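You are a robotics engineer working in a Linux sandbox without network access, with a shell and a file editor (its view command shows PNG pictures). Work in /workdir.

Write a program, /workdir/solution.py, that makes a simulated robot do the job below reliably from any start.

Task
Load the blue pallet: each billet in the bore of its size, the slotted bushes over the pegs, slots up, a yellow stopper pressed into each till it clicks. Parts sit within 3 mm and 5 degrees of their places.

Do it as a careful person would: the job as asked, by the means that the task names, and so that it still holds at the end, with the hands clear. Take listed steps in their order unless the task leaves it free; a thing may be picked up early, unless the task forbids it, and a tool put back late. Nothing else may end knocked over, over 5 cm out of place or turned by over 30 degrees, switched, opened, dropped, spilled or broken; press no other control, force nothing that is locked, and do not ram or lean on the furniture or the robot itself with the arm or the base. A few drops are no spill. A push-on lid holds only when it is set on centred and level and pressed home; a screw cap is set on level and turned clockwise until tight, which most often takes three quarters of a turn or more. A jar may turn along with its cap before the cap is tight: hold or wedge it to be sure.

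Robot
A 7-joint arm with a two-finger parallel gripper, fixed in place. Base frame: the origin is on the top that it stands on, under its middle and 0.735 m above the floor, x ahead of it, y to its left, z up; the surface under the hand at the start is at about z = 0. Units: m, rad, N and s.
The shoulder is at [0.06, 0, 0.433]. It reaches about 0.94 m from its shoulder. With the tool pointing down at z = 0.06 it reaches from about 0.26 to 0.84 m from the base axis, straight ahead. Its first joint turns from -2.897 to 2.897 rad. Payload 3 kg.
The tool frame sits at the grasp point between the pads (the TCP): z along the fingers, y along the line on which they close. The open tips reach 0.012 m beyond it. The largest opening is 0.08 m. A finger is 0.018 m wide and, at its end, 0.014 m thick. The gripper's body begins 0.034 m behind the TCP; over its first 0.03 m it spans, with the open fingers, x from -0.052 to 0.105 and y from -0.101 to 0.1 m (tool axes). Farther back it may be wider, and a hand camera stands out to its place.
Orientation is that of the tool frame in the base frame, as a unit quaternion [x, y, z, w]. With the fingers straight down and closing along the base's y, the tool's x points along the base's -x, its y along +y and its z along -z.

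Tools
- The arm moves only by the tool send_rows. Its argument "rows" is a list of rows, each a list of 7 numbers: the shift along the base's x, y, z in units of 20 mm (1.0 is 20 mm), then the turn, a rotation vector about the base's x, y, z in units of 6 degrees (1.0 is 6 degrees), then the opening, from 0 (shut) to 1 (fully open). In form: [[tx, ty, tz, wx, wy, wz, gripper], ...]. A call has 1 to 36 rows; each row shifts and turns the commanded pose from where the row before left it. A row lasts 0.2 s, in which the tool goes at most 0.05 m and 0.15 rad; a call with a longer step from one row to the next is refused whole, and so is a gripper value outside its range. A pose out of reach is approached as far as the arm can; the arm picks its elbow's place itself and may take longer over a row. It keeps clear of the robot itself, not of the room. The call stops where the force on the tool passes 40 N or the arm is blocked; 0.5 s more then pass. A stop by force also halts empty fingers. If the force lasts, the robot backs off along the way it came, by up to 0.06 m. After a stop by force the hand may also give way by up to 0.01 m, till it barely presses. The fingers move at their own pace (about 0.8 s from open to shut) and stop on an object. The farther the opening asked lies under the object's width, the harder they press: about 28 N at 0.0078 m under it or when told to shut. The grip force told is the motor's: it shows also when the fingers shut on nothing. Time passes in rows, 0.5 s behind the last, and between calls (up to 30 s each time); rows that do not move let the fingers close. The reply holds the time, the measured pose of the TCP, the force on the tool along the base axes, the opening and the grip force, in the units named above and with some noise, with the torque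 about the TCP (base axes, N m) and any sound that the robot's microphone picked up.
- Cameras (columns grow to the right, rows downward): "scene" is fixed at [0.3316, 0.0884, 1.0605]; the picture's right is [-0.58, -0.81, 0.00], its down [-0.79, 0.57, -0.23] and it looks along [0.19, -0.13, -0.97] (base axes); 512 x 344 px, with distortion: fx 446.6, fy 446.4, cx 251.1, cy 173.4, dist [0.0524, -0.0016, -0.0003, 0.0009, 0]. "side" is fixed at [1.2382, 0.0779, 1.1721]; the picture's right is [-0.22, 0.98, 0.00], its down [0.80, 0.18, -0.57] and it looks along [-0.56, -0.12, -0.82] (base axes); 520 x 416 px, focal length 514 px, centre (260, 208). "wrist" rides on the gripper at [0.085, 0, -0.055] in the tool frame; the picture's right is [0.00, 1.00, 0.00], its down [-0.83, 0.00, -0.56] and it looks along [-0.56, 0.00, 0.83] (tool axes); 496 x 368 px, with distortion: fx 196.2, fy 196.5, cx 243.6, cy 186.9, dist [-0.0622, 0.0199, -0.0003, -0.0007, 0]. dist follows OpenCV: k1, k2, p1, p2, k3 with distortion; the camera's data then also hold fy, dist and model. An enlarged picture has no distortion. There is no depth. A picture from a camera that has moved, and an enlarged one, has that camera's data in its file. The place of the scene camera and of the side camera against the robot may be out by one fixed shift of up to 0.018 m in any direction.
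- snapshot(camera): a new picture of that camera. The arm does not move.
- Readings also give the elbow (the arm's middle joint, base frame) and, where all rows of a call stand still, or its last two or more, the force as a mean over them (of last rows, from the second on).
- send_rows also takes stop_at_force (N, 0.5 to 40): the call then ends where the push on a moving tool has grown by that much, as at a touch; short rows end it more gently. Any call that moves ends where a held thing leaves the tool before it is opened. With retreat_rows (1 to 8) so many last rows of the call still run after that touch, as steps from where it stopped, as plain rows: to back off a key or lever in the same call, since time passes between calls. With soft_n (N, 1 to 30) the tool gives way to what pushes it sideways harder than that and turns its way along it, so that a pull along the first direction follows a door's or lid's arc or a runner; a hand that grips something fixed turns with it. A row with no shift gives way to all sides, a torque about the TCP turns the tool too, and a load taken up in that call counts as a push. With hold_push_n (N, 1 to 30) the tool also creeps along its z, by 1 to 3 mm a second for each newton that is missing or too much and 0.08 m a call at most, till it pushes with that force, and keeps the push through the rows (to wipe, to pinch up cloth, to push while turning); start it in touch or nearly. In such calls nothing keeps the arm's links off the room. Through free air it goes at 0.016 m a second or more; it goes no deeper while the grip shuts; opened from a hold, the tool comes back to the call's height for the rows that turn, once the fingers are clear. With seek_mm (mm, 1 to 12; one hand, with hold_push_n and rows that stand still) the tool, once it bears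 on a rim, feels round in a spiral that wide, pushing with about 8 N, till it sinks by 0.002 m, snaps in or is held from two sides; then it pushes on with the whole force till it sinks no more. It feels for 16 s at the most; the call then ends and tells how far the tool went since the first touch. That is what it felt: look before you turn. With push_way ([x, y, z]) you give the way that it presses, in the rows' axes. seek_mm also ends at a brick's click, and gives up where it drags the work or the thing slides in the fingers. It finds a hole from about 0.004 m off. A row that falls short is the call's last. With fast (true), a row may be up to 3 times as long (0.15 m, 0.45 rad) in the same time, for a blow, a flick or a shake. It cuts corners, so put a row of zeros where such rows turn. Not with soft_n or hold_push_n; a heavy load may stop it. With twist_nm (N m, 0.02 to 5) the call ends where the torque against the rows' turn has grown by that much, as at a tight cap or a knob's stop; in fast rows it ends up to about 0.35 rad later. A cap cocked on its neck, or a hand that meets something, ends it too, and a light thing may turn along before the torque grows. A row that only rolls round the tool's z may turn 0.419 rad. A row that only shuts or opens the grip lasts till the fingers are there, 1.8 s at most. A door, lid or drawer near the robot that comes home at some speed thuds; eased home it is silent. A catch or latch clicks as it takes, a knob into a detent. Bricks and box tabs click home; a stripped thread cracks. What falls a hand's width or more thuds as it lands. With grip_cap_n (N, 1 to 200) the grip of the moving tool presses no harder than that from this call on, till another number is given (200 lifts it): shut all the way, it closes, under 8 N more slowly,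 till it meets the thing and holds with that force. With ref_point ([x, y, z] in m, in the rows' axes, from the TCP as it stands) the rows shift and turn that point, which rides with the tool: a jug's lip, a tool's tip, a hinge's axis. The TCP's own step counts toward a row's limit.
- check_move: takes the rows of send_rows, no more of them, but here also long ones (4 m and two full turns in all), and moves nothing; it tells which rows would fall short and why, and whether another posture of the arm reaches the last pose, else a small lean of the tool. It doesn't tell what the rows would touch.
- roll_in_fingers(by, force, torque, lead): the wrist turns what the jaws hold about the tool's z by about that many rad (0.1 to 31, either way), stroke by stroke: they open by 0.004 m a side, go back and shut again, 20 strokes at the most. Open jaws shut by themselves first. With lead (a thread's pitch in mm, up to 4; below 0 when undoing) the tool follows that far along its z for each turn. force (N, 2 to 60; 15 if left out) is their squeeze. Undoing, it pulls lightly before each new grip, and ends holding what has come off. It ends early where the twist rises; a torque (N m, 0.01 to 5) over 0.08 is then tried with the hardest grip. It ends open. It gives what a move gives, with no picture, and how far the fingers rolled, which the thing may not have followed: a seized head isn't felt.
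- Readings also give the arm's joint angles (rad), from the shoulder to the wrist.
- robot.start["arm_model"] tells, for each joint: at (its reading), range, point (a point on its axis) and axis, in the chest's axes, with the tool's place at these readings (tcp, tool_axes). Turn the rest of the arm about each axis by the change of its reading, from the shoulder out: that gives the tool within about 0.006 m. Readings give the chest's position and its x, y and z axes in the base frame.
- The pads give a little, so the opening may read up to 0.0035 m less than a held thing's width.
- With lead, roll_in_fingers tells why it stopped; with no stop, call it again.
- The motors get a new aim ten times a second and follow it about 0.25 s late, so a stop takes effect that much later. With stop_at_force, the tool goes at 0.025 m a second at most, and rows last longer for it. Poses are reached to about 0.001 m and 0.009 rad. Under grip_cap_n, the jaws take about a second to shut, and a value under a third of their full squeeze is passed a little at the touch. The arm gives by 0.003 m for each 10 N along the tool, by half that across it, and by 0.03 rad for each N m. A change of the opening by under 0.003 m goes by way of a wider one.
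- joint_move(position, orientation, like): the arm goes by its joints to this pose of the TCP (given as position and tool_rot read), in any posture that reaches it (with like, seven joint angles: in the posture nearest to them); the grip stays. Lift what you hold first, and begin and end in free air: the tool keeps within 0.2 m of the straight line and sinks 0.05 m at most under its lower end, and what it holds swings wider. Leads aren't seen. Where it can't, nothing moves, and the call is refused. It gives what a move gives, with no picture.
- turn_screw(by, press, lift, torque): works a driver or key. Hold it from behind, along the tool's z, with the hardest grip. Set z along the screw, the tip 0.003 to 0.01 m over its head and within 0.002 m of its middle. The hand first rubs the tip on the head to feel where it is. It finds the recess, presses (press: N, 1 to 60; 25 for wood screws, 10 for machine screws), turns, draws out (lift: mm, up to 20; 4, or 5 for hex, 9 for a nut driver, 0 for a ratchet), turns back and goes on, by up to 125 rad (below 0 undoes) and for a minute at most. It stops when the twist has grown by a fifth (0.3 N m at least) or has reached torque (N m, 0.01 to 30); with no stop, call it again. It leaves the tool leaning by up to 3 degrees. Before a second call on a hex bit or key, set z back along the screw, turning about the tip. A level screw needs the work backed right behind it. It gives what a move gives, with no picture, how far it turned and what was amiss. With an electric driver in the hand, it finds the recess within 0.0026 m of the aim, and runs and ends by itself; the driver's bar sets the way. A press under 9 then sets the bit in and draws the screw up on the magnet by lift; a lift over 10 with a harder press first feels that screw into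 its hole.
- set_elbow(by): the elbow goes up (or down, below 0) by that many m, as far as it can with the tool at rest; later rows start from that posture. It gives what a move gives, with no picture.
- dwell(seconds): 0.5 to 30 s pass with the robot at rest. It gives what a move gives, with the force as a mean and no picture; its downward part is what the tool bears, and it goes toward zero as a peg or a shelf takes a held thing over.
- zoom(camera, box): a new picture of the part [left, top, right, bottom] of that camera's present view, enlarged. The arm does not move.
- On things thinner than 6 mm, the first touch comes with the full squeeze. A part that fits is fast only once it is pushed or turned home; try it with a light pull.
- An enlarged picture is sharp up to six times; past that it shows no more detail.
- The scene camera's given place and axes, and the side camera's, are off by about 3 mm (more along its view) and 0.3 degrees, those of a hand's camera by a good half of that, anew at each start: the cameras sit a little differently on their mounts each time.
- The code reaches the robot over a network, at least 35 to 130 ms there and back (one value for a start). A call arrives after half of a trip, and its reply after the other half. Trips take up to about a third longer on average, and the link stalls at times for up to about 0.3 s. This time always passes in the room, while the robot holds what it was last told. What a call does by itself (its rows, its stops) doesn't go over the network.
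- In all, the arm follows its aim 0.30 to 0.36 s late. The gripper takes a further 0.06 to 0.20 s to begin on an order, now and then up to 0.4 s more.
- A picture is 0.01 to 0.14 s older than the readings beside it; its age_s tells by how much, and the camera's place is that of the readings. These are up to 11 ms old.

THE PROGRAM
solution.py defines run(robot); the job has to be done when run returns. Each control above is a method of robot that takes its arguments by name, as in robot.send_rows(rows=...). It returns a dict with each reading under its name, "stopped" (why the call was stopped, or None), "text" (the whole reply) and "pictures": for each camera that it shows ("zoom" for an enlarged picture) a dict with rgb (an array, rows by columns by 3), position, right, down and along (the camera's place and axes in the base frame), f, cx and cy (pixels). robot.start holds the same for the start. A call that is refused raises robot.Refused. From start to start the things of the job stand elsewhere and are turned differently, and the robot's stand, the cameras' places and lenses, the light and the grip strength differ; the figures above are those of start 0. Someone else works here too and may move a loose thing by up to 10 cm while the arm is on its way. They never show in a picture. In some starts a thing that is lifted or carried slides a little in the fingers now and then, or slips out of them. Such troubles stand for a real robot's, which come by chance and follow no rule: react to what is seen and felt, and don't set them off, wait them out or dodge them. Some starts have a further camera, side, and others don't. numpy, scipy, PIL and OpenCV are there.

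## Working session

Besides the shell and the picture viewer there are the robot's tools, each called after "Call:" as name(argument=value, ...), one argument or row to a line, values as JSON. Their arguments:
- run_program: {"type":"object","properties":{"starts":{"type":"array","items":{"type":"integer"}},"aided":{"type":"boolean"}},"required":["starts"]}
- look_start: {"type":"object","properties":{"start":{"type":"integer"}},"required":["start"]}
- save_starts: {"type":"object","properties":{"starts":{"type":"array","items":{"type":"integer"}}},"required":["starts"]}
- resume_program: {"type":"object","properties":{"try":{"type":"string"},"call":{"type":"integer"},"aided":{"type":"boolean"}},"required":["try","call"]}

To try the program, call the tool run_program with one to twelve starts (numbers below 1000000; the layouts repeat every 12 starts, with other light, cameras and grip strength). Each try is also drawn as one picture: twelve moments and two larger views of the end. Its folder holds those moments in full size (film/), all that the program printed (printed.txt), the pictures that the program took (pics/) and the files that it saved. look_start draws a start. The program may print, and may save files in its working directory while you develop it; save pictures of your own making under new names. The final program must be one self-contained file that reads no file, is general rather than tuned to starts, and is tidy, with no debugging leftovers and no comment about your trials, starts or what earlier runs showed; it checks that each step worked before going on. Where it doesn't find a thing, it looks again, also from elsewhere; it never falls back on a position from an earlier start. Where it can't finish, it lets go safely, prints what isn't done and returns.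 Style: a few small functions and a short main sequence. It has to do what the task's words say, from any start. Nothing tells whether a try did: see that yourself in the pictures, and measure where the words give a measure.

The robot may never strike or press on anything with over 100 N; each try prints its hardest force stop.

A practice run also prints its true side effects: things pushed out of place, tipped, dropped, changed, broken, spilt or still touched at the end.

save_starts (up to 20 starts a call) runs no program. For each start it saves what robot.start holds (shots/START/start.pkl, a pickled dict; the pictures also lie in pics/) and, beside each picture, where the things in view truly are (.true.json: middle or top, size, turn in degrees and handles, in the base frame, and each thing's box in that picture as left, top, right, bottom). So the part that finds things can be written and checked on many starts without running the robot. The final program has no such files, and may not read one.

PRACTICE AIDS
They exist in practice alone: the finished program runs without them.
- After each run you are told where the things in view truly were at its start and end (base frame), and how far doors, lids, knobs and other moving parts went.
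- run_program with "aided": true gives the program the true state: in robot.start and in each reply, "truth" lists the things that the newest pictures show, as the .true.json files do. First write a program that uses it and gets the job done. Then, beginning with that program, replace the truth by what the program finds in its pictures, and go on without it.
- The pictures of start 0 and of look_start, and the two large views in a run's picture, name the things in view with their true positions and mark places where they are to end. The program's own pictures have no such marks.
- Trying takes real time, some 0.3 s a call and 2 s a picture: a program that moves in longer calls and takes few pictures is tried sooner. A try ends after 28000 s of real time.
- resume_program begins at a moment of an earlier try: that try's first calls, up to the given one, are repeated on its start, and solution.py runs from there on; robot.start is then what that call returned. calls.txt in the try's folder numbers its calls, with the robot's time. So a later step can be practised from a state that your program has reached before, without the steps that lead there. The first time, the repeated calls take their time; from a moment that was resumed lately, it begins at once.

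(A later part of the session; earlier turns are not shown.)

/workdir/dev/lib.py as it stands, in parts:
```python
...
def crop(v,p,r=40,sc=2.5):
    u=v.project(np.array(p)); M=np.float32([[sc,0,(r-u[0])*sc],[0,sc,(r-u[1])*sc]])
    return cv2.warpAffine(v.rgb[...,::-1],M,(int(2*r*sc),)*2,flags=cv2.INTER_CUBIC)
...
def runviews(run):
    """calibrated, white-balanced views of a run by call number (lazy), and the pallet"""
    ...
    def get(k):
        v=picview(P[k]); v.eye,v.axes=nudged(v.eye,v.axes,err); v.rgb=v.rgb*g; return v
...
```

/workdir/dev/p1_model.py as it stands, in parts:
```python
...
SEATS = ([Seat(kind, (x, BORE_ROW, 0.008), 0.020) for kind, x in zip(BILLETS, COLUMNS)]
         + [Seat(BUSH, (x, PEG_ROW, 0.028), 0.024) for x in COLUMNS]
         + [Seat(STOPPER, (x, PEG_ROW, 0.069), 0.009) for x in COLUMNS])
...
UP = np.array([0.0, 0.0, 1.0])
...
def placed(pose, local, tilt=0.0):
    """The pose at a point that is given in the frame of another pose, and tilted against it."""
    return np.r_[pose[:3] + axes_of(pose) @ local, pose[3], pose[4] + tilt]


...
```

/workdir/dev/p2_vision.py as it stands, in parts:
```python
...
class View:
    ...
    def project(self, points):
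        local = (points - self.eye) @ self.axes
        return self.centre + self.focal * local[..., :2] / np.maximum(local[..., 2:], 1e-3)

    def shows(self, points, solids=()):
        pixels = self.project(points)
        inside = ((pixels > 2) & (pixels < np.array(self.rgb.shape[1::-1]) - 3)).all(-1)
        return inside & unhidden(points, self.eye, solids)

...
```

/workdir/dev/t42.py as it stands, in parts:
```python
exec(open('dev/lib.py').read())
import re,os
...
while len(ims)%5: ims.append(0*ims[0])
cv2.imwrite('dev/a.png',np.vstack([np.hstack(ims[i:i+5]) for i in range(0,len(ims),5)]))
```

Call:
run_program(
  starts=[200,201,202,203,204,205,206,207,208,209,210,211],
)

```text
start 200: the program ran to its end; ended at 390 s after 184 calls; force stops 0; side effects: none; picture: runs/026_start200/film.png
truly, at the start (base frame, m): thirty five millimetre billet middle [0.68, 0.386, 0.025], turned 9.0 degrees; thirty millimetre billet middle [0.499, 0.509, 0.025], turned 9.0 degrees; twenty five millimetre billet middle [0.482, 0.219, 0.025], turned 33.0 degrees; twenty millimetre billet middle [0.412, 0.599, 0.025], turned 63.0 degrees; slotted bush middle [0.426, 0.529, 0.025], turned 85.0 degrees; slotted bush middle [0.162, 0.198, 0.025], turned -116.0 degrees; slotted bush middle [0.308, 0.149, 0.025], turned 101.0 degrees; slotted bush middle [0.167, 0.278, 0.025], turned -168.0 degrees; bush stopper middle [0.442, 0.279, 0.013], turned 22.0 degrees; bush stopper middle [0.508, 0.63, 0.013], turned -32.0 degrees; bush stopper middle [0.362, 0.244, 0.013], turned 143.0 degrees; bush stopper middle [0.249, 0.167, 0.013], turned -65.0 degrees; pulse button middle [0.528, 0.097, 0.075], slid to -0.0 (shut 0.0, open 0.004); parts pallet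 middle [0.329, 0.364, 0.026], turned -135.0 degrees; bore plug middle [0.424, 0.12, 0.018], turned 135.0 degrees; bore plug middle [0.385, 0.11, 0.018], turned 135.0 degrees
truly, at the end (base frame, m): thirty five millimetre billet middle [0.373, 0.451, 0.033], turned -28.0 degrees; thirty millimetre billet middle [0.329, 0.407, 0.033], turned 16.0 degrees; twenty five millimetre billet middle [0.286, 0.364, 0.033], turned 34.0 degrees; twenty millimetre billet middle [0.242, 0.319, 0.033], turned 64.0 degrees; slotted bush middle [0.286, 0.275, 0.053], turned 80.0 degrees; slotted bush middle [0.418, 0.407, 0.053], turned -115.0 degrees; slotted bush middle [0.331, 0.319, 0.053], turned 104.0 degrees; slotted bush middle [0.374, 0.363, 0.053], turned -173.0 degrees; bush stopper middle [0.286, 0.275, 0.082], turned 21.0 degrees; bush stopper middle [0.374, 0.363, 0.082], turned -37.0 degrees; bush stopper middle [0.331, 0.319, 0.082], turned 138.0 degrees; bush stopper middle [0.418, 0.407, 0.082], turned -57.0 degrees; parts pallet middle [0.329, 0.364, 0.026], turned -135.0 degrees; bore plug middle [0.424, 0.12, 0.018], turned 135.0 degrees; bore plug middle [0.385, 0.11, 0.018], turned 135.0 degrees; pulse button middle [0.528, 0.097, 0.075], slid to -0.0 (shut 0.0, open 0.004)
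truly, parts that move: pulse button slides from 0 (shut) to 4 (open) mm: -0 at the start, -0 to -0 on the way, -0 at the end; comparator head slides from 0 (shut) to 42 (open) mm: 0.3 at the start, 0.3 to 0.3 on the way, 0.3 at the end; demagnetiser power switch turns from 0 (shut) to 60 (open) degrees: 0 at the start, 0 to 0 on the way, 0 at the end; vice jaw slides from 0 (shut) to 36 (open) mm: 0 at the start, 0 to 0 on the way, 0 at the end; vice crank turns from 0 (shut) to 3240 (open) degrees: 0 at the start, 0 to 0 on the way, 0 at the end
The pallet is loaded.

start 201: the program ran to its end; ended at 443 s after 229 calls; force stops 0; side effects: none; picture: runs/026_start201/film.png
truly, at the start (base frame, m): thirty five millimetre billet middle [0.706, -0.114, 0.025], turned 99.0 degrees; thirty millimetre billet middle [0.516, -0.229, 0.025], turned 19.0 degrees; twenty five millimetre billet middle [0.793, 0.028, 0.025], turned -106.0 degrees; twenty millimetre billet middle [0.622, -0.139, 0.025], turned -126.0 degrees; slotted bush middle [0.436, -0.185, 0.025], turned -111.0 degrees; slotted bush middle [0.369, -0.113, 0.025], turned -111.0 degrees; slotted bush middle [0.258, -0.199, 0.025], turned -121.0 degrees; slotted bush middle [0.317, -0.031, 0.025], turned -42.0 degrees; bush stopper middle [0.875, -0.001, 0.013], turned -112.0 degrees; bush stopper middle [0.474, -0.133, 0.013], turned 180.0 degrees; bush stopper middle [0.338, 0.07, 0.013], turned -148.0 degrees; bush stopper middle [0.369, -0.173, 0.013], turned -80.0 degrees; pulse button middle [0.492, -0.355, 0.075], slid to -0.0 (shut 0.0, open 0.004); bore plug middle [0.435, -0.265, 0.018], turned 90.0 degrees; bore plug middle [0.4, -0.245, 0.018], turned 90.0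 degrees; demagnetiser power switch middle [0.492, -0.43, 0.081], turned to 0.0 degrees (shut 0.0, open 60.0)
truly, at the end (base frame, m): thirty five millimetre billet middle [0.633, 0.005, 0.033], turned 80.0 degrees; thirty millimetre billet middle [0.571, 0.005, 0.033], turned 32.0 degrees; twenty five millimetre billet middle [0.509, 0.005, 0.033], turned -108.0 degrees; twenty millimetre billet middle [0.447, 0.005, 0.033], turned -127.0 degrees; slotted bush middle [0.509, -0.057, 0.053], turned -107.0 degrees; slotted bush middle [0.447, -0.058, 0.053], turned -114.0 degrees; slotted bush middle [0.633, -0.058, 0.053], turned -118.0 degrees; slotted bush middle [0.571, -0.058, 0.053], turned -42.0 degrees; bush stopper middle [0.633, -0.058, 0.082], turned -118.0 degrees; bush stopper middle [0.571, -0.058, 0.082], turned 176.0 degrees; bush stopper middle [0.509, -0.057, 0.082], turned -155.0 degrees; bush stopper middle [0.447, -0.058, 0.082], turned -75.0 degrees; parts pallet middle [0.54, -0.025, 0.026], turned -180.0 degrees; bore plug middle [0.435, -0.265, 0.018], turned 90.0 degrees; bore plug middle [0.4, -0.245, 0.018], turned 90.0 degrees; pulse button middle [0.492, -0.355, 0.075], slid to -0.0 (shut 0.0, open 0.004)
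truly, parts that move: pulse button slides from 0 (shut) to 4 (open) mm: -0 at the start, -0 to -0 on the way, -0 at the end; demagnetiser power switch turns from 0 (shut) to 60 (open) degrees: 0 at the start, 0 to 0 on the way, 0 at the end; comparator head slides from 0 (shut) to 42 (open) mm: 0.3 at the start, 0.3 to 0.3 on the way, 0.3 at the end; vice jaw slides from 0 (shut) to 36 (open) mm: 0 at the start, 0 to 0 on the way, 0 at the end; comparator power button slides from 0 (shut) to 4 (open) mm: -0 at the start, -0 to -0 on the way, -0 at the end; vice crank turns from 0 (shut) to 3240 (open) degrees: 0 at the start, 0 to 0 on the way, 0 at the end
Looking again: the slotted bush is no longer where it was
The pallet is loaded.

start 202: the program ran to its end; ended at 538 s after 251 calls; force stops 0; side effects: none; picture: runs/026_start202/film.png
truly, at the start (base frame, m): thirty five millimetre billet middle [0.664, -0.107, 0.025], turned -152.0 degrees; thirty millimetre billet middle [0.689, -0.175, 0.025], turned -81.0 degrees; twenty five millimetre billet middle [0.429, -0.187, 0.025], turned 148.0 degrees; twenty millimetre billet middle [0.683, 0.014, 0.025], turned -167.0 degrees; slotted bush middle [0.224, -0.057, 0.025], turned 152.0 degrees; slotted bush middle [0.436, 0.079, 0.025], turned 129.0 degrees; slotted bush middle [0.295, -0.185, 0.025], turned 177.0 degrees; slotted bush middle [0.161, -0.062, 0.025], turned -59.0 degrees; bush stopper middle [0.553, -0.146, 0.013], turned -3.0 degrees; bush stopper middle [0.293, -0.133, 0.013], turned 80.0 degrees; bush stopper middle [0.229, 0.021, 0.013], turned 104.0 degrees; bush stopper middle [0.499, -0.163, 0.013], turned 55.0 degrees; parts pallet middle [0.44,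 -0.025, 0.026], turned 180.0 degrees
truly, at the end (base frame, m): thirty five millimetre billet middle [0.531, 0.004, 0.033], turned -174.0 degrees; thirty millimetre billet middle [0.469, 0.004, 0.033], turned -61.0 degrees; twenty five millimetre billet middle [0.407, 0.004, 0.033], turned 145.0 degrees; twenty millimetre billet middle [0.345, 0.005, 0.033], turned -167.0 degrees; slotted bush middle [0.469, -0.058, 0.053], turned 163.0 degrees; slotted bush middle [0.407, -0.059, 0.053], turned 138.0 degrees; slotted bush middle [0.345, -0.058, 0.053], turned 173.0 degrees; slotted bush middle [0.531, -0.059, 0.053], turned 10.0 degrees; bush stopper middle [0.407, -0.059, 0.082], turned 4.0 degrees; bush stopper middle [0.469, -0.058, 0.082], turned 88.0 degrees; bush stopper middle [0.531, -0.059, 0.082], turned 150.0 degrees; bush stopper middle [0.345, -0.058, 0.082], turned 64.0 degrees; parts pallet middle [0.438, -0.026, 0.026], turned 180.0 degrees; bore plug middle [0.335, -0.265, 0.018], turned 90.0 degrees; bore plug middle [0.3, -0.245, 0.018], turned 90.0 degrees; pulse button middle [0.392, -0.355, 0.075], slid to -0.0 (shut 0.0, open 0.004)
truly, parts that move: pulse button slides from 0 (shut) to 4 (open) mm: -0 at the start, -0 to -0 on the way, -0 at the end; comparator head slides from 0 (shut) to 42 (open) mm: 0.3 at the start, 0.3 to 0.3 on the way, 0.3 at the end; demagnetiser power switch turns from 0 (shut) to 60 (open) degrees: 0 at the start, 0 to 0 on the way, 0 at the end; vice jaw slides from 0 (shut) to 36 (open) mm: 0 at the start, 0 to 0 on the way, 0 at the end; vice crank turns from 0 (shut) to 3240 (open) degrees: 0 at the start, 0 to 0 on the way, 0 at the end
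Looking again: the 30 mm billet is no longer where it was
The pallet is loaded.

start 203: the program ran to its end; ended at 533 s after 279 calls; force stops 0; side effects: none; picture: runs/026_start203/film.png
truly, at the start (base frame, m): thirty five millimetre billet middle [0.798, -0.08, 0.025], turned -173.0 degrees; thirty millimetre billet middle [0.747, 0.029, 0.025], turned 105.0 degrees; twenty five millimetre billet middle [0.596, -0.25, 0.025], turned 119.0 degrees; twenty millimetre billet middle [0.506, 0.071, 0.025], turned 0.0 degrees; slotted bush middle [0.719, -0.057, 0.025], turned 105.0 degrees; slotted bush middle [0.295, -0.209, 0.025], turned 37.0 degrees; slotted bush middle [0.641, 0.076, 0.025], turned -39.0 degrees; slotted bush middle [0.25, -0.029, 0.025], turned 170.0 degrees; bush stopper middle [0.646, -0.141, 0.013], turned -111.0 degrees; bush stopper middle [0.741, -0.122, 0.013], turned 117.0 degrees; bush stopper middle [0.526, -0.195, 0.013], turned 37.0 degrees; bush stopper middle [0.336, -0.023, 0.013], turned 75.0 degrees; parts pallet middle [0.54, -0.025, 0.026], turned -180.0 degrees; bore plug middle [0.4, -0.245, 0.018], turned 90.0 degrees; bore plug middle [0.435, -0.265, 0.018], turned 90.0 degrees; pulse button middle [0.492, -0.355, 0.075], slid to -0.0 (shut 0.0, open 0.004)
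truly, at the end (base frame, m): thirty five millimetre billet middle [0.633, 0.005, 0.033], turned -166.0 degrees; thirty millimetre billet middle [0.571, 0.005, 0.033], turned 103.0 degrees; twenty five millimetre billet middle [0.509, 0.005, 0.033], turned 115.0 degrees; twenty millimetre billet middle [0.447, 0.005, 0.033], turned -23.0 degrees; slotted bush middle [0.447, -0.058, 0.053], turned 96.0 degrees; slotted bush middle [0.509, -0.058, 0.053], turned 40.0 degrees; slotted bush middle [0.571, -0.058, 0.053], turned -23.0 degrees; slotted bush middle [0.633, -0.058, 0.053], turned 172.0 degrees; bush stopper middle [0.571, -0.058, 0.082], turned -103.0 degrees; bush stopper middle [0.447, -0.058, 0.082], turned 118.0 degrees; bush stopper middle [0.509, -0.058, 0.082], turned 38.0 degrees; bush stopper middle [0.633, -0.058, 0.082], turned 69.0 degrees; parts pallet middle [0.54, -0.025, 0.026], turned -180.0 degrees; bore plug middle [0.435, -0.265, 0.018], turned 90.0 degrees; bore plug middle [0.4, -0.245, 0.018], turned 90.0 degrees; pulse button middle [0.492, -0.355, 0.075], slid to -0.0 (shut 0.0, open 0.004)
truly, parts that move: pulse button slides from 0 (shut) to 4 (open) mm: -0 at the start, -0 to -0 on the way, -0 at the end; comparator head slides from 0 (shut) to 42 (open) mm: 0.3 at the start, 0.3 to 0.3 on the way, 0.3 at the end; demagnetiser power switch turns from 0 (shut) to 60 (open) degrees: 0 at the start, 0 to 0 on the way, 0 at the end; vice jaw slides from 0 (shut) to 36 (open) mm: 0 at the start, 0 to 0 on the way, 0 at the end; vice crank turns from 0 (shut) to 3240 (open) degrees: 0 at the start, 0 to 0 on the way, 0 at the end
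Looking again: the part has slipped out of the fingers
Looking again: the part has slipped out of the fingers
The pallet is loaded.

start 204: the program ran to its end; ended at 808 s after 381 calls; force stops 0; side effects: none; picture: runs/026_start204/film.png
truly, at the start (base frame, m): thirty five millimetre billet middle [0.63, -0.197, 0.025], turned 127.0 degrees; thirty millimetre billet middle [0.598, 0.077, 0.025], turned -43.0 degrees; twenty five millimetre billet middle [0.913, -0.073, 0.025], turned -50.0 degrees; twenty millimetre billet middle [0.73, -0.043, 0.025], turned -62.0 degrees; slotted bush middle [0.409, -0.162, 0.025], turned -119.0 degrees; slotted bush middle [0.257, 0.05, 0.025], turned -164.0 degrees; slotted bush middle [0.278, -0.125, 0.025], turned 91.0 degrees; slotted bush middle [0.337, -0.078, 0.025], turned 131.0 degrees; bush stopper middle [0.81, -0.099, 0.013], turned -14.0 degrees; bush stopper middle [0.75, 0.06, 0.013], turned -43.0 degrees; bush stopper middle [0.317, -0.242, 0.013], turned 34.0 degrees; bush stopper middle [0.19, -0.13, 0.013], turned -112.0 degrees; parts pallet middle [0.54, -0.025, 0.026], turned -180.0 degrees
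truly, at the end (base frame, m): thirty five millimetre billet middle [0.633, 0.005, 0.033], turned 117.0 degrees; thirty millimetre billet middle [0.571, 0.005, 0.033], turned -66.0 degrees; twenty five millimetre billet middle [0.509, 0.005, 0.033], turned -147.0 degrees; twenty millimetre billet middle [0.447, 0.005, 0.033], turned -57.0 degrees; slotted bush middle [0.447, -0.057, 0.053], turned -118.0 degrees; slotted bush middle [0.633, -0.058, 0.053], turned -169.0 degrees; slotted bush middle [0.571, -0.058, 0.053], turned 85.0 degrees; slotted bush middle [0.509, -0.058, 0.053], turned 125.0 degrees; bush stopper middle [0.571, -0.058, 0.082], turned -17.0 degrees; bush stopper middle [0.509, -0.058, 0.082], turned -40.0 degrees; bush stopper middle [0.447, -0.057, 0.082], turned 39.0 degrees; bush stopper middle [0.633, -0.058, 0.082], turned -107.0 degrees; parts pallet middle [0.54, -0.025, 0.026], turned -180.0 degrees; bore plug middle [0.435, -0.265, 0.018], turned 90.0 degrees; bore plug middle [0.4, -0.245, 0.018], turned 90.0 degrees; pulse button middle [0.492, -0.355, 0.075], slid to -0.0 (shut 0.0, open 0.004)
truly, parts that move: pulse button slides from 0 (shut) to 4 (open) mm: -0 at the start, -0 to -0 on the way, -0 at the end; comparator head slides from 0 (shut) to 42 (open) mm: 0.3 at the start, 0.3 to 0.3 on the way, 0.3 at the end; demagnetiser power switch turns from 0 (shut) to 60 (open) degrees: 0 at the start, 0 to 0 on the way, 0 at the end; vice jaw slides from 0 (shut) to 36 (open) mm: 0 at the start, 0 to 0 on the way, 0 at the end; vice crank turns from 0 (shut) to 3240 (open) degrees: 0 at the start, 0 to 0 on the way, 0 at the end; comparator power button slides from 0 (shut) to 4 (open) mm: -0 at the start, -0 to -0 on the way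, -0 at the end
Looking again: the part has slipped out of the fingers
Looking again: the part has slipped out of the fingers
Looking again: the part has slipped out of the fingers
The pallet is loaded.

start 205: the program ran to its end; ended at 403 s after 185 calls; force stops 0; side effects: none; picture: runs/026_start205/film.png
truly, at the start (base frame, m): thirty five millimetre billet middle [0.491, -0.519, 0.025], turned -32.0 degrees; thirty millimetre billet middle [0.374, -0.737, 0.025], turned -169.0 degrees; twenty five millimetre billet middle [0.221, -0.406, 0.025], turned 78.0 degrees; twenty millimetre billet middle [0.319, -0.539, 0.025], turned -78.0 degrees; slotted bush middle [0.165, -0.337, 0.025], turned 22.0 degrees; slotted bush middle [0.184, -0.248, 0.025], turned -129.0 degrees; slotted bush middle [0.074, -0.258, 0.025], turned -121.0 degrees; slotted bush middle [0.262, -0.221, 0.025], turned 154.0 degrees; bush stopper middle [0.464, -0.604, 0.013], turned 96.0 degrees; bush stopper middle [0.419, -0.657, 0.013], turned 70.0 degrees; bush stopper middle [0.262, -0.587, 0.013], turned -90.0 degrees; bush stopper middle [0.336, -0.231, 0.013], turned -145.0 degrees; parts pallet middle [0.364, -0.4, 0.026], turned 135.0 degrees; bore plug middle [0.11, -0.456, 0.018], turned 45.0 degrees
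truly, at the end (base frame, m): thirty five millimetre billet middle [0.451, -0.444, 0.033], turned -31.0 degrees; thirty millimetre billet middle [0.407, -0.401, 0.033], turned 149.0 degrees; twenty five millimetre billet middle [0.364, -0.356, 0.033], turned 82.0 degrees; twenty millimetre billet middle [0.32, -0.312, 0.033], turned -79.0 degrees; slotted bush middle [0.275, -0.357, 0.053], turned 20.0 degrees; slotted bush middle [0.363, -0.444, 0.053], turned -121.0 degrees; slotted bush middle [0.406, -0.488, 0.053], turned -119.0 degrees; slotted bush middle [0.319, -0.401, 0.053], turned 159.0 degrees; bush stopper middle [0.319, -0.401, 0.082], turned 96.0 degrees; bush stopper middle [0.275, -0.357, 0.082], turned 70.0 degrees; bush stopper middle [0.363, -0.444, 0.082], turned -88.0 degrees; bush stopper middle [0.406, -0.488, 0.082], turned -144.0 degrees; parts pallet middle [0.364, -0.4, 0.026], turned 135.0 degrees; bore plug middle [0.12, -0.495, 0.018], turned 45.0 degrees; bore plug middle [0.11, -0.456, 0.018], turned 45.0 degrees; pulse button middle [0.097, -0.599, 0.075], slid to -0.0 (shut 0.0, open 0.004)
truly, parts that move: pulse button slides from 0 (shut) to 4 (open) mm: -0 at the start, -0 to -0 on the way, -0 at the end; comparator head slides from 0 (shut) to 42 (open) mm: 0.3 at the start, 0.3 to 0.3 on the way, 0.3 at the end; comparator power button slides from 0 (shut) to 4 (open) mm: -0 at the start, -0 to -0 on the way, -0 at the end; demagnetiser power switch turns from 0 (shut) to 60 (open) degrees: 0 at the start, 0 to 0 on the way, 0 at the end; vice jaw slides from 0 (shut) to 36 (open) mm: 0 at the start, 0 to 0 on the way, 0 at the end
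The pallet is loaded.

start 206: the program ran to its end; ended at 680 s after 342 calls; force stops 0; side effects: none; picture: runs/026_start206/film.png
truly, at the start (base frame, m): thirty five millimetre billet middle [0.908, 0.039, 0.025], turned -1.0 degrees; thirty millimetre billet middle [0.803, -0.108, 0.025], turned -6.0 degrees; twenty five millimetre billet middle [0.728, -0.026, 0.025], turned 103.0 degrees; twenty millimetre billet middle [0.709, -0.081, 0.025], turned -167.0 degrees; slotted bush middle [0.464, -0.16, 0.025], turned 78.0 degrees; slotted bush middle [0.322, -0.287, 0.025], turned 53.0 degrees; slotted bush middle [0.298, -0.043, 0.025], turned 157.0 degrees; slotted bush middle [0.533, 0.076, 0.025], turned 81.0 degrees; bush stopper middle [0.713, 0.059, 0.013], turned -95.0 degrees; bush stopper middle [0.525, -0.144, 0.013], turned 40.0 degrees; bush stopper middle [0.376, -0.125, 0.013], turned -118.0 degrees; bush stopper middle [0.564, -0.237, 0.013], turned -13.0 degrees; parts pallet middle [0.54, -0.025, 0.026], turned -180.0 degrees
truly, at the end (base frame, m): thirty five millimetre billet middle [0.633, 0.005, 0.033], turned -138.0 degrees; thirty millimetre billet middle [0.571, 0.005, 0.033], turned -12.0 degrees; twenty five millimetre billet middle [0.509, 0.005, 0.033], turned 61.0 degrees; twenty millimetre billet middle [0.447, 0.005, 0.033], turned -174.0 degrees; slotted bush middle [0.447, -0.058, 0.053], turned 76.0 degrees; slotted bush middle [0.633, -0.058, 0.053], turned 50.0 degrees; slotted bush middle [0.571, -0.058, 0.053], turned 160.0 degrees; slotted bush middle [0.509, -0.057, 0.053], turned 66.0 degrees; bush stopper middle [0.633, -0.058, 0.082], turned -6.0 degrees; bush stopper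 middle [0.571, -0.058, 0.082], turned 36.0 degrees; bush stopper middle [0.447, -0.058, 0.082], turned -120.0 degrees; bush stopper middle [0.509, -0.057, 0.082], turned -10.0 degrees; parts pallet middle [0.54, -0.025, 0.026], turned -180.0 degrees; bore plug middle [0.435, -0.265, 0.018], turned 90.0 degrees; bore plug middle [0.4, -0.245, 0.018], turned 90.0 degrees; pulse button middle [0.492, -0.355, 0.075], slid to -0.0 (shut 0.0, open 0.004)
truly, parts that move: pulse button slides from 0 (shut) to 4 (open) mm: -0 at the start, -0 to -0 on the way, -0 at the end; comparator head slides from 0 (shut) to 42 (open) mm: 0.3 at the start, 0.3 to 0.3 on the way, 0.3 at the end; demagnetiser power switch turns from 0 (shut) to 60 (open) degrees: 0 at the start, 0 to 0 on the way, 0 at the end; vice jaw slides from 0 (shut) to 36 (open) mm: 0 at the start, 0 to 0 on the way, 0 at the end; vice crank turns from 0 (shut) to 3240 (open) degrees: 0 at the start, 0 to 0 on the way, 0 at the end
Looking again: the part has slipped out of the fingers
Looking again: the part has slipped out of the fingers
The pallet is loaded.

start 207: the program ran to its end; ended at 505 s after 251 calls; force stops 0; side effects: none; picture: runs/026_start207/film.png
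truly, at the start (base frame, m): thirty five millimetre billet middle [0.665, 0.271, 0.025], turned -38.0 degrees; thirty millimetre billet middle [0.57, 0.332, 0.025], turned -131.0 degrees; twenty five millimetre billet middle [0.613, 0.393, 0.025], turned -21.0 degrees; twenty millimetre billet middle [0.545, 0.215, 0.025], turned -40.0 degrees; slotted bush middle [0.392, 0.114, 0.025], turned 29.0 degrees; slotted bush middle [0.243, 0.187, 0.025], turned 74.0 degrees; slotted bush middle [0.267, 0.241, 0.025], turned -152.0 degrees; slotted bush middle [0.435, 0.161, 0.025], turned 112.0 degrees; bush stopper middle [0.519, 0.294, 0.013], turned 135.0 degrees; bush stopper middle [0.613, 0.607, 0.013], turned 49.0 degrees; bush stopper middle [0.162, 0.217, 0.013], turned -70.0 degrees; bush stopper middle [0.469, 0.221, 0.013], turned -121.0 degrees; parts pallet middle [0.4, 0.364, 0.026], turned -135.0 degrees
truly, at the end (base frame, m): thirty five millimetre billet middle [0.444, 0.451, 0.033], turned -58.0 degrees; thirty millimetre billet middle [0.4, 0.407, 0.033], turned -129.0 degrees; twenty five millimetre billet middle [0.356, 0.364, 0.033], turned -20.0 degrees; twenty millimetre billet middle [0.312, 0.32, 0.033], turned -42.0 degrees; slotted bush middle [0.357, 0.275, 0.053], turned 24.0 degrees; slotted bush middle [0.488, 0.407, 0.053], turned 71.0 degrees; slotted bush middle [0.445, 0.363, 0.053], turned -158.0 degrees; slotted bush middle [0.401, 0.318, 0.053], turned 116.0 degrees; bush stopper middle [0.401, 0.318, 0.082], turned 134.0 degrees; bush stopper middle [0.445, 0.363, 0.082], turned 44.0 degrees; bush stopper middle [0.488, 0.407, 0.082], turned -77.0 degrees; bush stopper middle [0.357, 0.275, 0.082], turned -116.0 degrees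; parts pallet middle [0.4, 0.364, 0.026], turned -135.0 degrees; bore plug middle [0.495, 0.12, 0.018], turned 135.0 degrees; bore plug middle [0.456, 0.11, 0.018], turned 135.0 degrees; pulse button middle [0.599, 0.097, 0.075], slid to -0.0 (shut 0.0, open 0.004)
truly, parts that move: pulse button slides from 0 (shut) to 4 (open) mm: -0 at the start, -0 to -0 on the way, -0 at the end; comparator head slides from 0 (shut) to 42 (open) mm: 0.3 at the start, 0.3 to 0.3 on the way, 0.3 at the end; demagnetiser power switch turns from 0 (shut) to 60 (open) degrees: 0 at the start, 0 to 0 on the way, 0 at the end; vice jaw slides from 0 (shut) to 36 (open) mm: 0 at the start, 0 to 0 on the way, 0 at the end; vice crank turns from 0 (shut) to 3240 (open) degrees: 0 at the start, 0 to 0 on the way, 0 at the end
Looking again: the part has slipped out of the fingers
The pallet is loaded.

start 208: the program ran to its end; ended at 524 s after 259 calls; force stops 0; side effects: none; picture: runs/026_start208/film.png
truly, at the start (base frame, m): thirty five millimetre billet middle [0.907, -0.025, 0.025], turned -174.0 degrees; thirty millimetre billet middle [0.767, -0.194, 0.025], turned -174.0 degrees; twenty five millimetre billet middle [0.716, -0.125, 0.025], turned -92.0 degrees; twenty millimetre billet middle [0.618, 0.073, 0.025], turned -155.0 degrees; slotted bush middle [0.262, -0.12, 0.025], turned 5.0 degrees; slotted bush middle [0.343, -0.209, 0.025], turned -92.0 degrees; slotted bush middle [0.529, -0.196, 0.025], turned 179.0 degrees; slotted bush middle [0.523, -0.252, 0.025], turned 178.0 degrees; bush stopper middle [0.592, -0.184, 0.013], turned 37.0 degrees; bush stopper middle [0.748, 0.023, 0.013], turned 21.0 degrees; bush stopper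 middle [0.353, -0.076, 0.013], turned -98.0 degrees; bush stopper middle [0.248, -0.023, 0.013], turned -24.0 degrees; pulse button middle [0.492, -0.355, 0.075], slid to -0.0 (shut 0.0, open 0.004); bore plug middle [0.4, -0.245, 0.018], turned 90.0 degrees; bore plug middle [0.435, -0.265, 0.018], turned 90.0 degrees; parts pallet middle [0.54, -0.025, 0.026], turned 180.0 degrees
truly, at the end (base frame, m): thirty five millimetre billet middle [0.633, 0.005, 0.033], turned 53.0 degrees; thirty millimetre billet middle [0.571, 0.005, 0.033], turned -173.0 degrees; twenty five millimetre billet middle [0.509, 0.005, 0.033], turned -125.0 degrees; twenty millimetre billet middle [0.447, 0.005, 0.033], turned -162.0 degrees; slotted bush middle [0.571, -0.058, 0.053], turned 0.0 degrees; slotted bush middle [0.447, -0.058, 0.053], turned -94.0 degrees; slotted bush middle [0.509, -0.058, 0.053], turned -165.0 degrees; slotted bush middle [0.633, -0.058, 0.053], turned -144.0 degrees; bush stopper middle [0.571, -0.058, 0.082], turned 32.0 degrees; bush stopper middle [0.509, -0.058, 0.082], turned 29.0 degrees; bush stopper middle [0.447, -0.058, 0.082], turned -92.0 degrees; bush stopper middle [0.633, -0.058, 0.082], turned -37.0 degrees; parts pallet middle [0.54, -0.025, 0.026], turned -180.0 degrees; bore plug middle [0.435, -0.265, 0.018], turned 90.0 degrees; bore plug middle [0.4, -0.245, 0.018], turned 90.0 degrees; pulse button middle [0.492, -0.355, 0.075], slid to -0.0 (shut 0.0, open 0.004)
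truly, parts that move: pulse button slides from 0 (shut) to 4 (open) mm: -0 at the start, -0 to -0 on the way, -0 at the end; comparator head slides from 0 (shut) to 42 (open) mm: 0.3 at the start, 0.3 to 0.3 on the way, 0.3 at the end; demagnetiser power switch turns from 0 (shut) to 60 (open) degrees: 0 at the start, 0 to 0 on the way, 0 at the end; vice jaw slides from 0 (shut) to 36 (open) mm: 0 at the start, 0 to 0 on the way, 0 at the end; vice crank turns from 0 (shut) to 3240 (open) degrees: 0 at the start, 0 to 0 on the way, 0 at the end
Looking again: the slotted bush is no longer where it was
The pallet is loaded.

start 209: the program ran to its end; ended at 444 s after 198 calls; force stops 0; side effects: none; picture: runs/026_start209/film.png
truly, at the start (base frame, m): thirty five millimetre billet middle [0.759, -0.123, 0.025], turned -150.0 degrees; thirty millimetre billet middle [0.648, -0.131, 0.025], turned 3.0 degrees; twenty five millimetre billet middle [0.754, 0.02, 0.025], turned -45.0 degrees; twenty millimetre billet middle [0.712, -0.03, 0.025], turned 36.0 degrees; slotted bush middle [0.454, -0.214, 0.025], turned -85.0 degrees; slotted bush middle [0.194, 0.055, 0.025], turned 169.0 degrees; slotted bush middle [0.267, 0.039, 0.025], turned -96.0 degrees; slotted bush middle [0.331, -0.165, 0.025], turned 136.0 degrees; bush stopper middle [0.409, -0.151, 0.013], turned -112.0 degrees; bush stopper middle [0.767, -0.027, 0.013], turned 0.0 degrees; bush stopper middle [0.252, -0.269, 0.013], turned -77.0 degrees; bush stopper middle [0.301, -0.097, 0.013], turned 72.0 degrees; parts pallet middle [0.49, -0.025, 0.026], turned 180.0 degrees; bore plug middle [0.35, -0.245, 0.018], turned 90.0 degrees; bore plug middle [0.385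, -0.265, 0.018], turned 90.0 degrees
truly, at the end (base frame, m): thirty five millimetre billet middle [0.583, 0.005, 0.033], turned -155.0 degrees; thirty millimetre billet middle [0.521, 0.005, 0.033], turned 1.0 degrees; twenty five millimetre billet middle [0.459, 0.005, 0.033], turned -46.0 degrees; twenty millimetre billet middle [0.397, 0.005, 0.033], turned 39.0 degrees; slotted bush middle [0.397, -0.058, 0.053], turned -81.0 degrees; slotted bush middle [0.583, -0.058, 0.053], turned -113.0 degrees; slotted bush middle [0.521, -0.058, 0.053], turned -99.0 degrees; slotted bush middle [0.459, -0.058, 0.053], turned 129.0 degrees; bush stopper middle [0.459, -0.058, 0.082], turned -111.0 degrees; bush stopper middle [0.397, -0.058, 0.082], turned -7.0 degrees; bush stopper middle [0.521, -0.058, 0.082], turned -75.0 degrees; bush stopper middle [0.583, -0.058, 0.082], turned 74.0 degrees; parts pallet middle [0.49, -0.025, 0.026], turned 180.0 degrees; bore plug middle [0.385, -0.265, 0.018], turned 90.0 degrees; bore plug middle [0.35, -0.245, 0.018], turned 90.0 degrees; pulse button middle [0.442, -0.355, 0.075], slid to -0.0 (shut 0.0, open 0.004)
truly, parts that move: pulse button slides from 0 (shut) to 4 (open) mm: -0 at the start, -0 to -0 on the way, -0 at the end; comparator head slides from 0 (shut) to 42 (open) mm: 0.3 at the start, 0.3 to 0.3 on the way, 0.3 at the end; demagnetiser power switch turns from 0 (shut) to 60 (open) degrees: 0 at the start, 0 to 0 on the way, 0 at the end; vice jaw slides from 0 (shut) to 36 (open) mm: 0 at the start, 0 to 0 on the way, 0 at the end; vice crank turns from 0 (shut) to 3240 (open) degrees: 0 at the start, 0 to 0 on the way, 0 at the end
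The pallet is loaded.

start 210: the program ran to its end; ended at 674 s after 285 calls; force stops 0; side effects: none; picture: runs/026_start210/film.png
truly, at the start (base frame, m): thirty five millimetre billet middle [0.679, -0.015, 0.025], turned 13.0 degrees; thirty millimetre billet middle [0.684, -0.205, 0.025], turned -81.0 degrees; twenty five millimetre billet middle [0.551, 0.134, 0.025], turned 33.0 degrees; twenty millimetre billet middle [0.472, -0.177, 0.025], turned -91.0 degrees; slotted bush middle [0.215, 0.108, 0.025], turned 113.0 degrees; slotted bush middle [0.468, 0.129, 0.025], turned 122.0 degrees; slotted bush middle [0.447, -0.127, 0.025], turned 73.0 degrees; slotted bush middle [0.186, 0.051, 0.025], turned -166.0 degrees; bush stopper middle [0.533, -0.125, 0.013], turned -178.0 degrees; bush stopper middle [0.629, 0.049, 0.013], turned -161.0 degrees; bush stopper middle [0.537, -0.078, 0.013], turned -50.0 degrees; bush stopper middle [0.214, -0.093, 0.013], turned -107.0 degrees; parts pallet middle [0.44, 0.025, 0.026], turned 180.0 degrees; bore plug middle [0.335, -0.215, 0.018], turned 90.0 degrees; pulse button middle [0.392, -0.305, 0.075], slid to -0.0 (shut 0.0, open 0.004); bore plug middle [0.3, -0.195, 0.018], turned 90.0 degrees
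truly, at the end (base frame, m): thirty five millimetre billet middle [0.533, 0.055, 0.033], turned -39.0 degrees; thirty millimetre billet middle [0.471, 0.055, 0.033], turned -55.0 degrees; twenty five millimetre billet middle [0.409, 0.055, 0.033], turned 26.0 degrees; twenty millimetre billet middle [0.347, 0.055, 0.033], turned -27.0 degrees; slotted bush middle [0.471, -0.008, 0.053], turned 122.0 degrees; slotted bush middle [0.409, -0.008, 0.053], turned 133.0 degrees; slotted bush middle [0.347, -0.008, 0.053], turned 74.0 degrees; slotted bush middle [0.533, -0.008, 0.053], turned 171.0 degrees; bush stopper middle [0.409, -0.008, 0.082], turned -162.0 degrees; bush stopper middle [0.347, -0.008, 0.082], turned -169.0 degrees; bush stopper middle [0.533, -0.008, 0.082], turned 146.0 degrees; bush stopper middle [0.471, -0.008, 0.082], turned -77.0 degrees; parts pallet middle [0.44, 0.025, 0.026], turned 180.0 degrees; bore plug middle [0.335, -0.215, 0.018], turned 90.0 degrees; bore plug middle [0.3, -0.195, 0.018], turned 90.0 degrees; pulse button middle [0.392, -0.305, 0.075], slid to -0.0 (shut 0.0, open 0.004)
truly, parts that move: pulse button slides from 0 (shut) to 4 (open) mm: -0 at the start, -0 to -0 on the way, -0 at the end; comparator head slides from 0 (shut) to 42 (open) mm: 0.3 at the start, 0.3 to 0.3 on the way, 0.3 at the end; demagnetiser power switch turns from 0 (shut) to 60 (open) degrees: 0 at the start, 0 to 0 on the way, 0 at the end; vice jaw slides from 0 (shut) to 36 (open) mm: 0 at the start, 0 to 0 on the way, 0 at the end; vice crank turns from 0 (shut) to 3240 (open) degrees: 0 at the start, 0 to 0 on the way, 0 at the end
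Looking again: the part has slipped out of the fingers
The pallet is loaded.

start 211: the program ran to its end; ended at 472 s after 228 calls; force stops 0; side effects: none; picture: runs/026_start211/film.png
truly, at the start (base frame, m): thirty five millimetre billet middle [0.718, -0.027, 0.025], turned 55.0 degrees; thirty millimetre billet middle [0.387, -0.095, 0.025], turned 64.0 degrees; twenty five millimetre billet middle [0.712, -0.089, 0.025], turned 70.0 degrees; twenty millimetre billet middle [0.769, -0.09, 0.025], turned -152.0 degrees; slotted bush middle [0.501, 0.118, 0.025], turned -90.0 degrees; slotted bush middle [0.325, -0.089, 0.025], turned 50.0 degrees; slotted bush middle [0.598, -0.099, 0.025], turned 173.0 degrees; slotted bush middle [0.254, -0.079, 0.025], turned 122.0 degrees; bush stopper middle [0.683, 0.035, 0.013], turned -108.0 degrees; bush stopper middle [0.567, -0.168, 0.013], turned 14.0 degrees; bush stopper middle [0.522, -0.097, 0.013], turned -162.0 degrees; bush stopper middle [0.28, 0.079, 0.013], turned -65.0 degrees; parts pallet middle [0.49, 0.025, 0.026], turned -180.0 degrees
truly, at the end (base frame, m): thirty five millimetre billet middle [0.583, 0.055, 0.033], turned 33.0 degrees; thirty millimetre billet middle [0.521, 0.055, 0.033], turned 58.0 degrees; twenty five millimetre billet middle [0.459, 0.055, 0.033], turned 70.0 degrees; twenty millimetre billet middle [0.397, 0.055, 0.033], turned -151.0 degrees; slotted bush middle [0.459, -0.008, 0.053], turned -46.0 degrees; slotted bush middle [0.521, -0.008, 0.053], turned 52.0 degrees; slotted bush middle [0.397, -0.007, 0.053], turned 166.0 degrees; slotted bush middle [0.583, -0.008, 0.053], turned 104.0 degrees; bush stopper middle [0.459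, -0.008, 0.082], turned -111.0 degrees; bush stopper middle [0.397, -0.007, 0.082], turned 15.0 degrees; bush stopper middle [0.521, -0.008, 0.082], turned -166.0 degrees; bush stopper middle [0.583, -0.008, 0.082], turned -70.0 degrees; parts pallet middle [0.49, 0.025, 0.026], turned -180.0 degrees; bore plug middle [0.385, -0.215, 0.018], turned 90.0 degrees; bore plug middle [0.35, -0.195, 0.018], turned 90.0 degrees; pulse button middle [0.442, -0.305, 0.075], slid to -0.0 (shut 0.0, open 0.004)
truly, parts that move: pulse button slides from 0 (shut) to 4 (open) mm: -0 at the start, -0 to -0 on the way, -0 at the end; comparator head slides from 0 (shut) to 42 (open) mm: 0.3 at the start, 0.3 to 0.3 on the way, 0.3 at the end; demagnetiser power switch turns from 0 (shut) to 60 (open) degrees: 0 at the start, 0 to 0 on the way, 0 at the end; vice jaw slides from 0 (shut) to 36 (open) mm: 0 at the start, 0 to 0 on the way, 0 at the end; vice crank turns from 0 (shut) to 3240 (open) degrees: 0 at the start, 0 to 0 on the way, 0 at the end
Looking again: the slotted bush is no longer where it was
The pallet is loaded.
```

```bash
cd /workdir; ls runs/026_start202; sed -n '20,24p' runs/026_start202/calls.txt | cut -c1-200; grep -l -i "snap" runs/026_start202/* 2>/dev/null; cat > dev/t43.py <<'EOF'
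exec(open('dev/lib.py').read())
rows=[]
for s in range(200,212):
    run=f'026_start{s}'; ks,get,pallet=runviews(run)
    views=[get(k) for k in ks[-4:]]
    for v in views: v.rgb=np.clip(v.rgb,0,255).astype(np.float32)
    ims=[]
    for seat in SEATS[4:8]:
        p=placed(pallet,seat.place)[:3]+UP*0.04
        def side(v):
            d=v.eye-p; return np.hypot(*d[:2])/np.linalg.norm(d)*v.shows(p)*(0.2<v.project(p)[1]/v.rgb.shape[0]<0.85)
        v=max(views,key=side)
        ims.append(np.clip(crop(v,p,26,3),0,255).astype(np.uint8))
    im=np.hstack(ims); cv2.putText(im,str(s),(4,16),0,0.6,(0,0,255),2); rows.append(im)
cv2.imwrite('dev/a.png',np.hstack([np.vstack(rows[:6]),np.vstack(rows[6:])]))
EOF
OMP_NUM_THREADS=1 timeout 500 python3 dev/t43.py
```

```text
calls.txt
film
film.png
pics
printed.txt
solution.py
20 34.6 s send_rows
21 34.7 s zoom
22 36.5 s send_rows
23 36.6 s zoom
24 38.4 s send_rows
runs/026_start202/solution.py
```

View /workdir/dev/a.png

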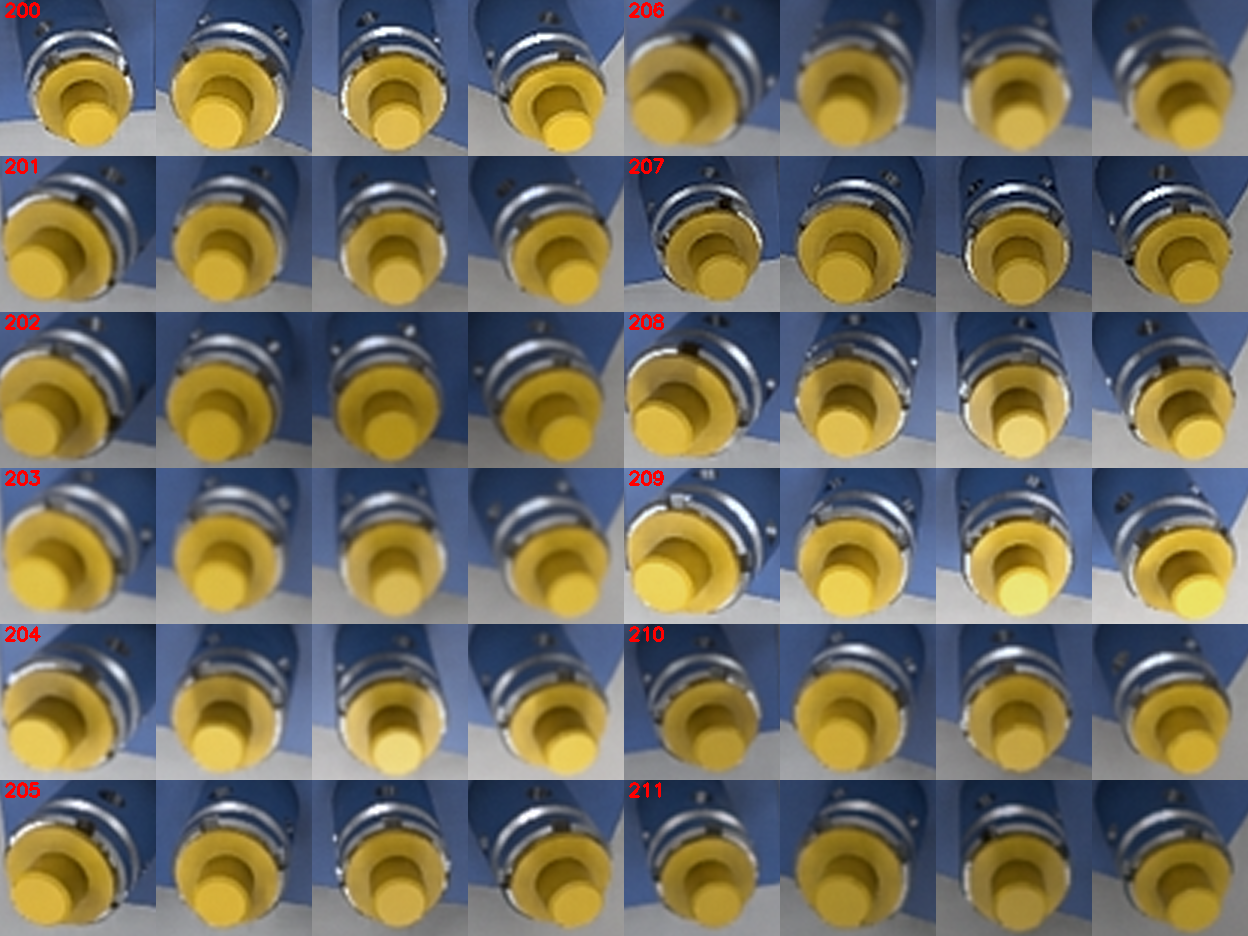

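```bash
cd /workdir; cmp solution.py runs/026_start211/solution.py && echo same; cat runs/026_start2*/printed.txt | sort | uniq -c; grep -lE "slipped" runs/026_start2*/printed.txt | wc -l; tail -17 solution.py
```

```text
same
      1 Looking again: the 30 mm billet is no longer where it was
      9 Looking again: the part has slipped out of the fingers
      3 Looking again: the slotted bush is no longer where it was
     12 The pallet is loaded.
5


def run(robot):
    arm, bench, patience = Arm(robot), None, 15
    while patience > 0 and (bench is None or bench.open_seats()):
        try:
            bench = bench or first_look(arm)
            take_stock(arm, bench)
            load_pallet(arm, bench)
            check_pallet(arm, bench)
            patience -= 5
        except (Surprise, robot.Refused) as surprise:
            print(f"Looking again: {surprise}")
            free_hand(arm)
            patience -= 1
    undone = [seat.kind.name for seat in SEATS if bench is None or seat not in bench.filled]
    print(f"Not loaded: {', '.join(undone)}" if undone else "The pallet is loaded.")
```

View /workdir/runs/026_start204/film.png

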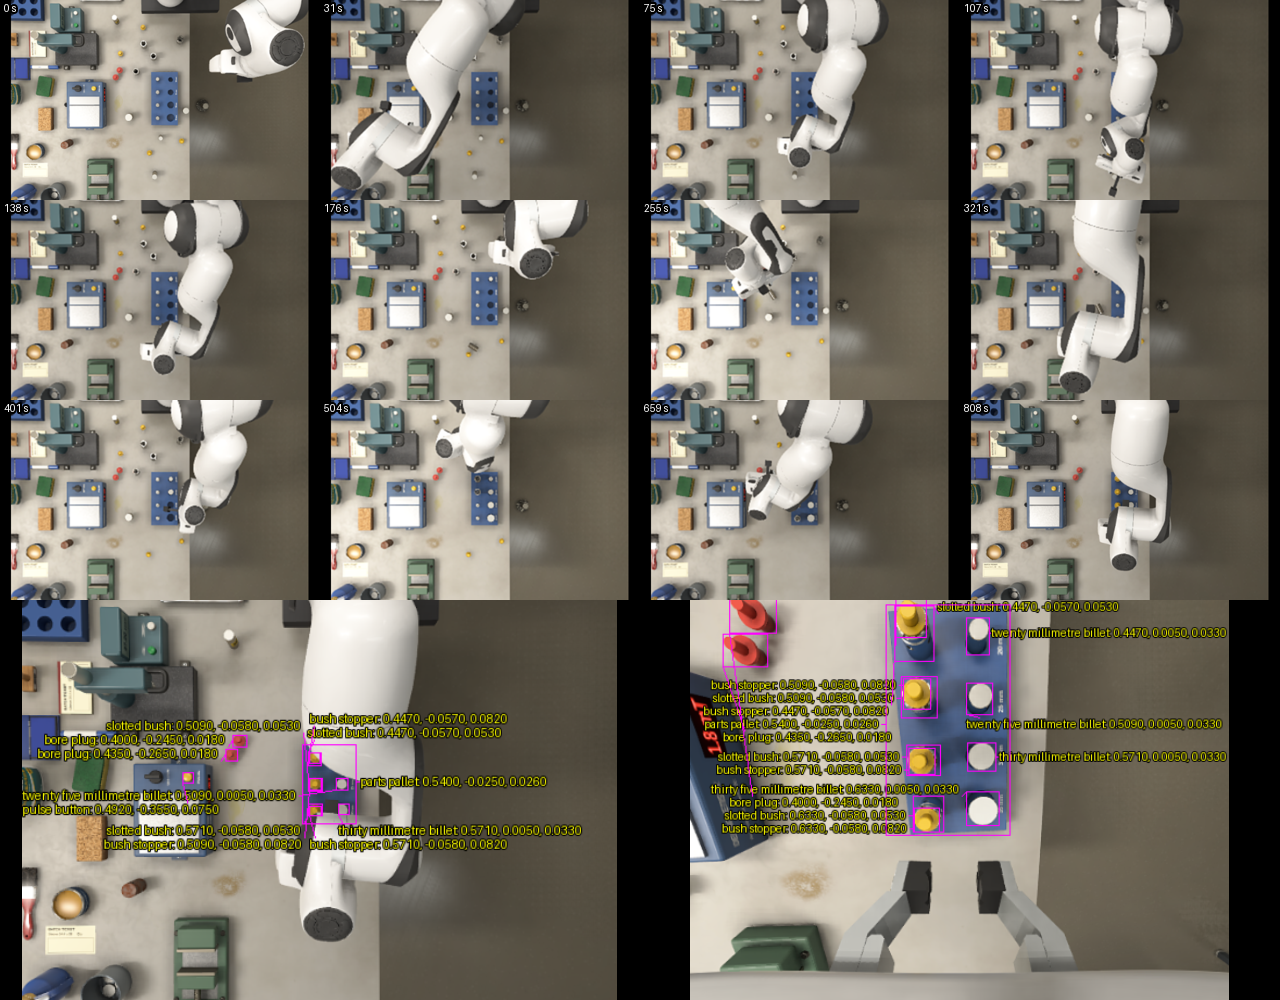

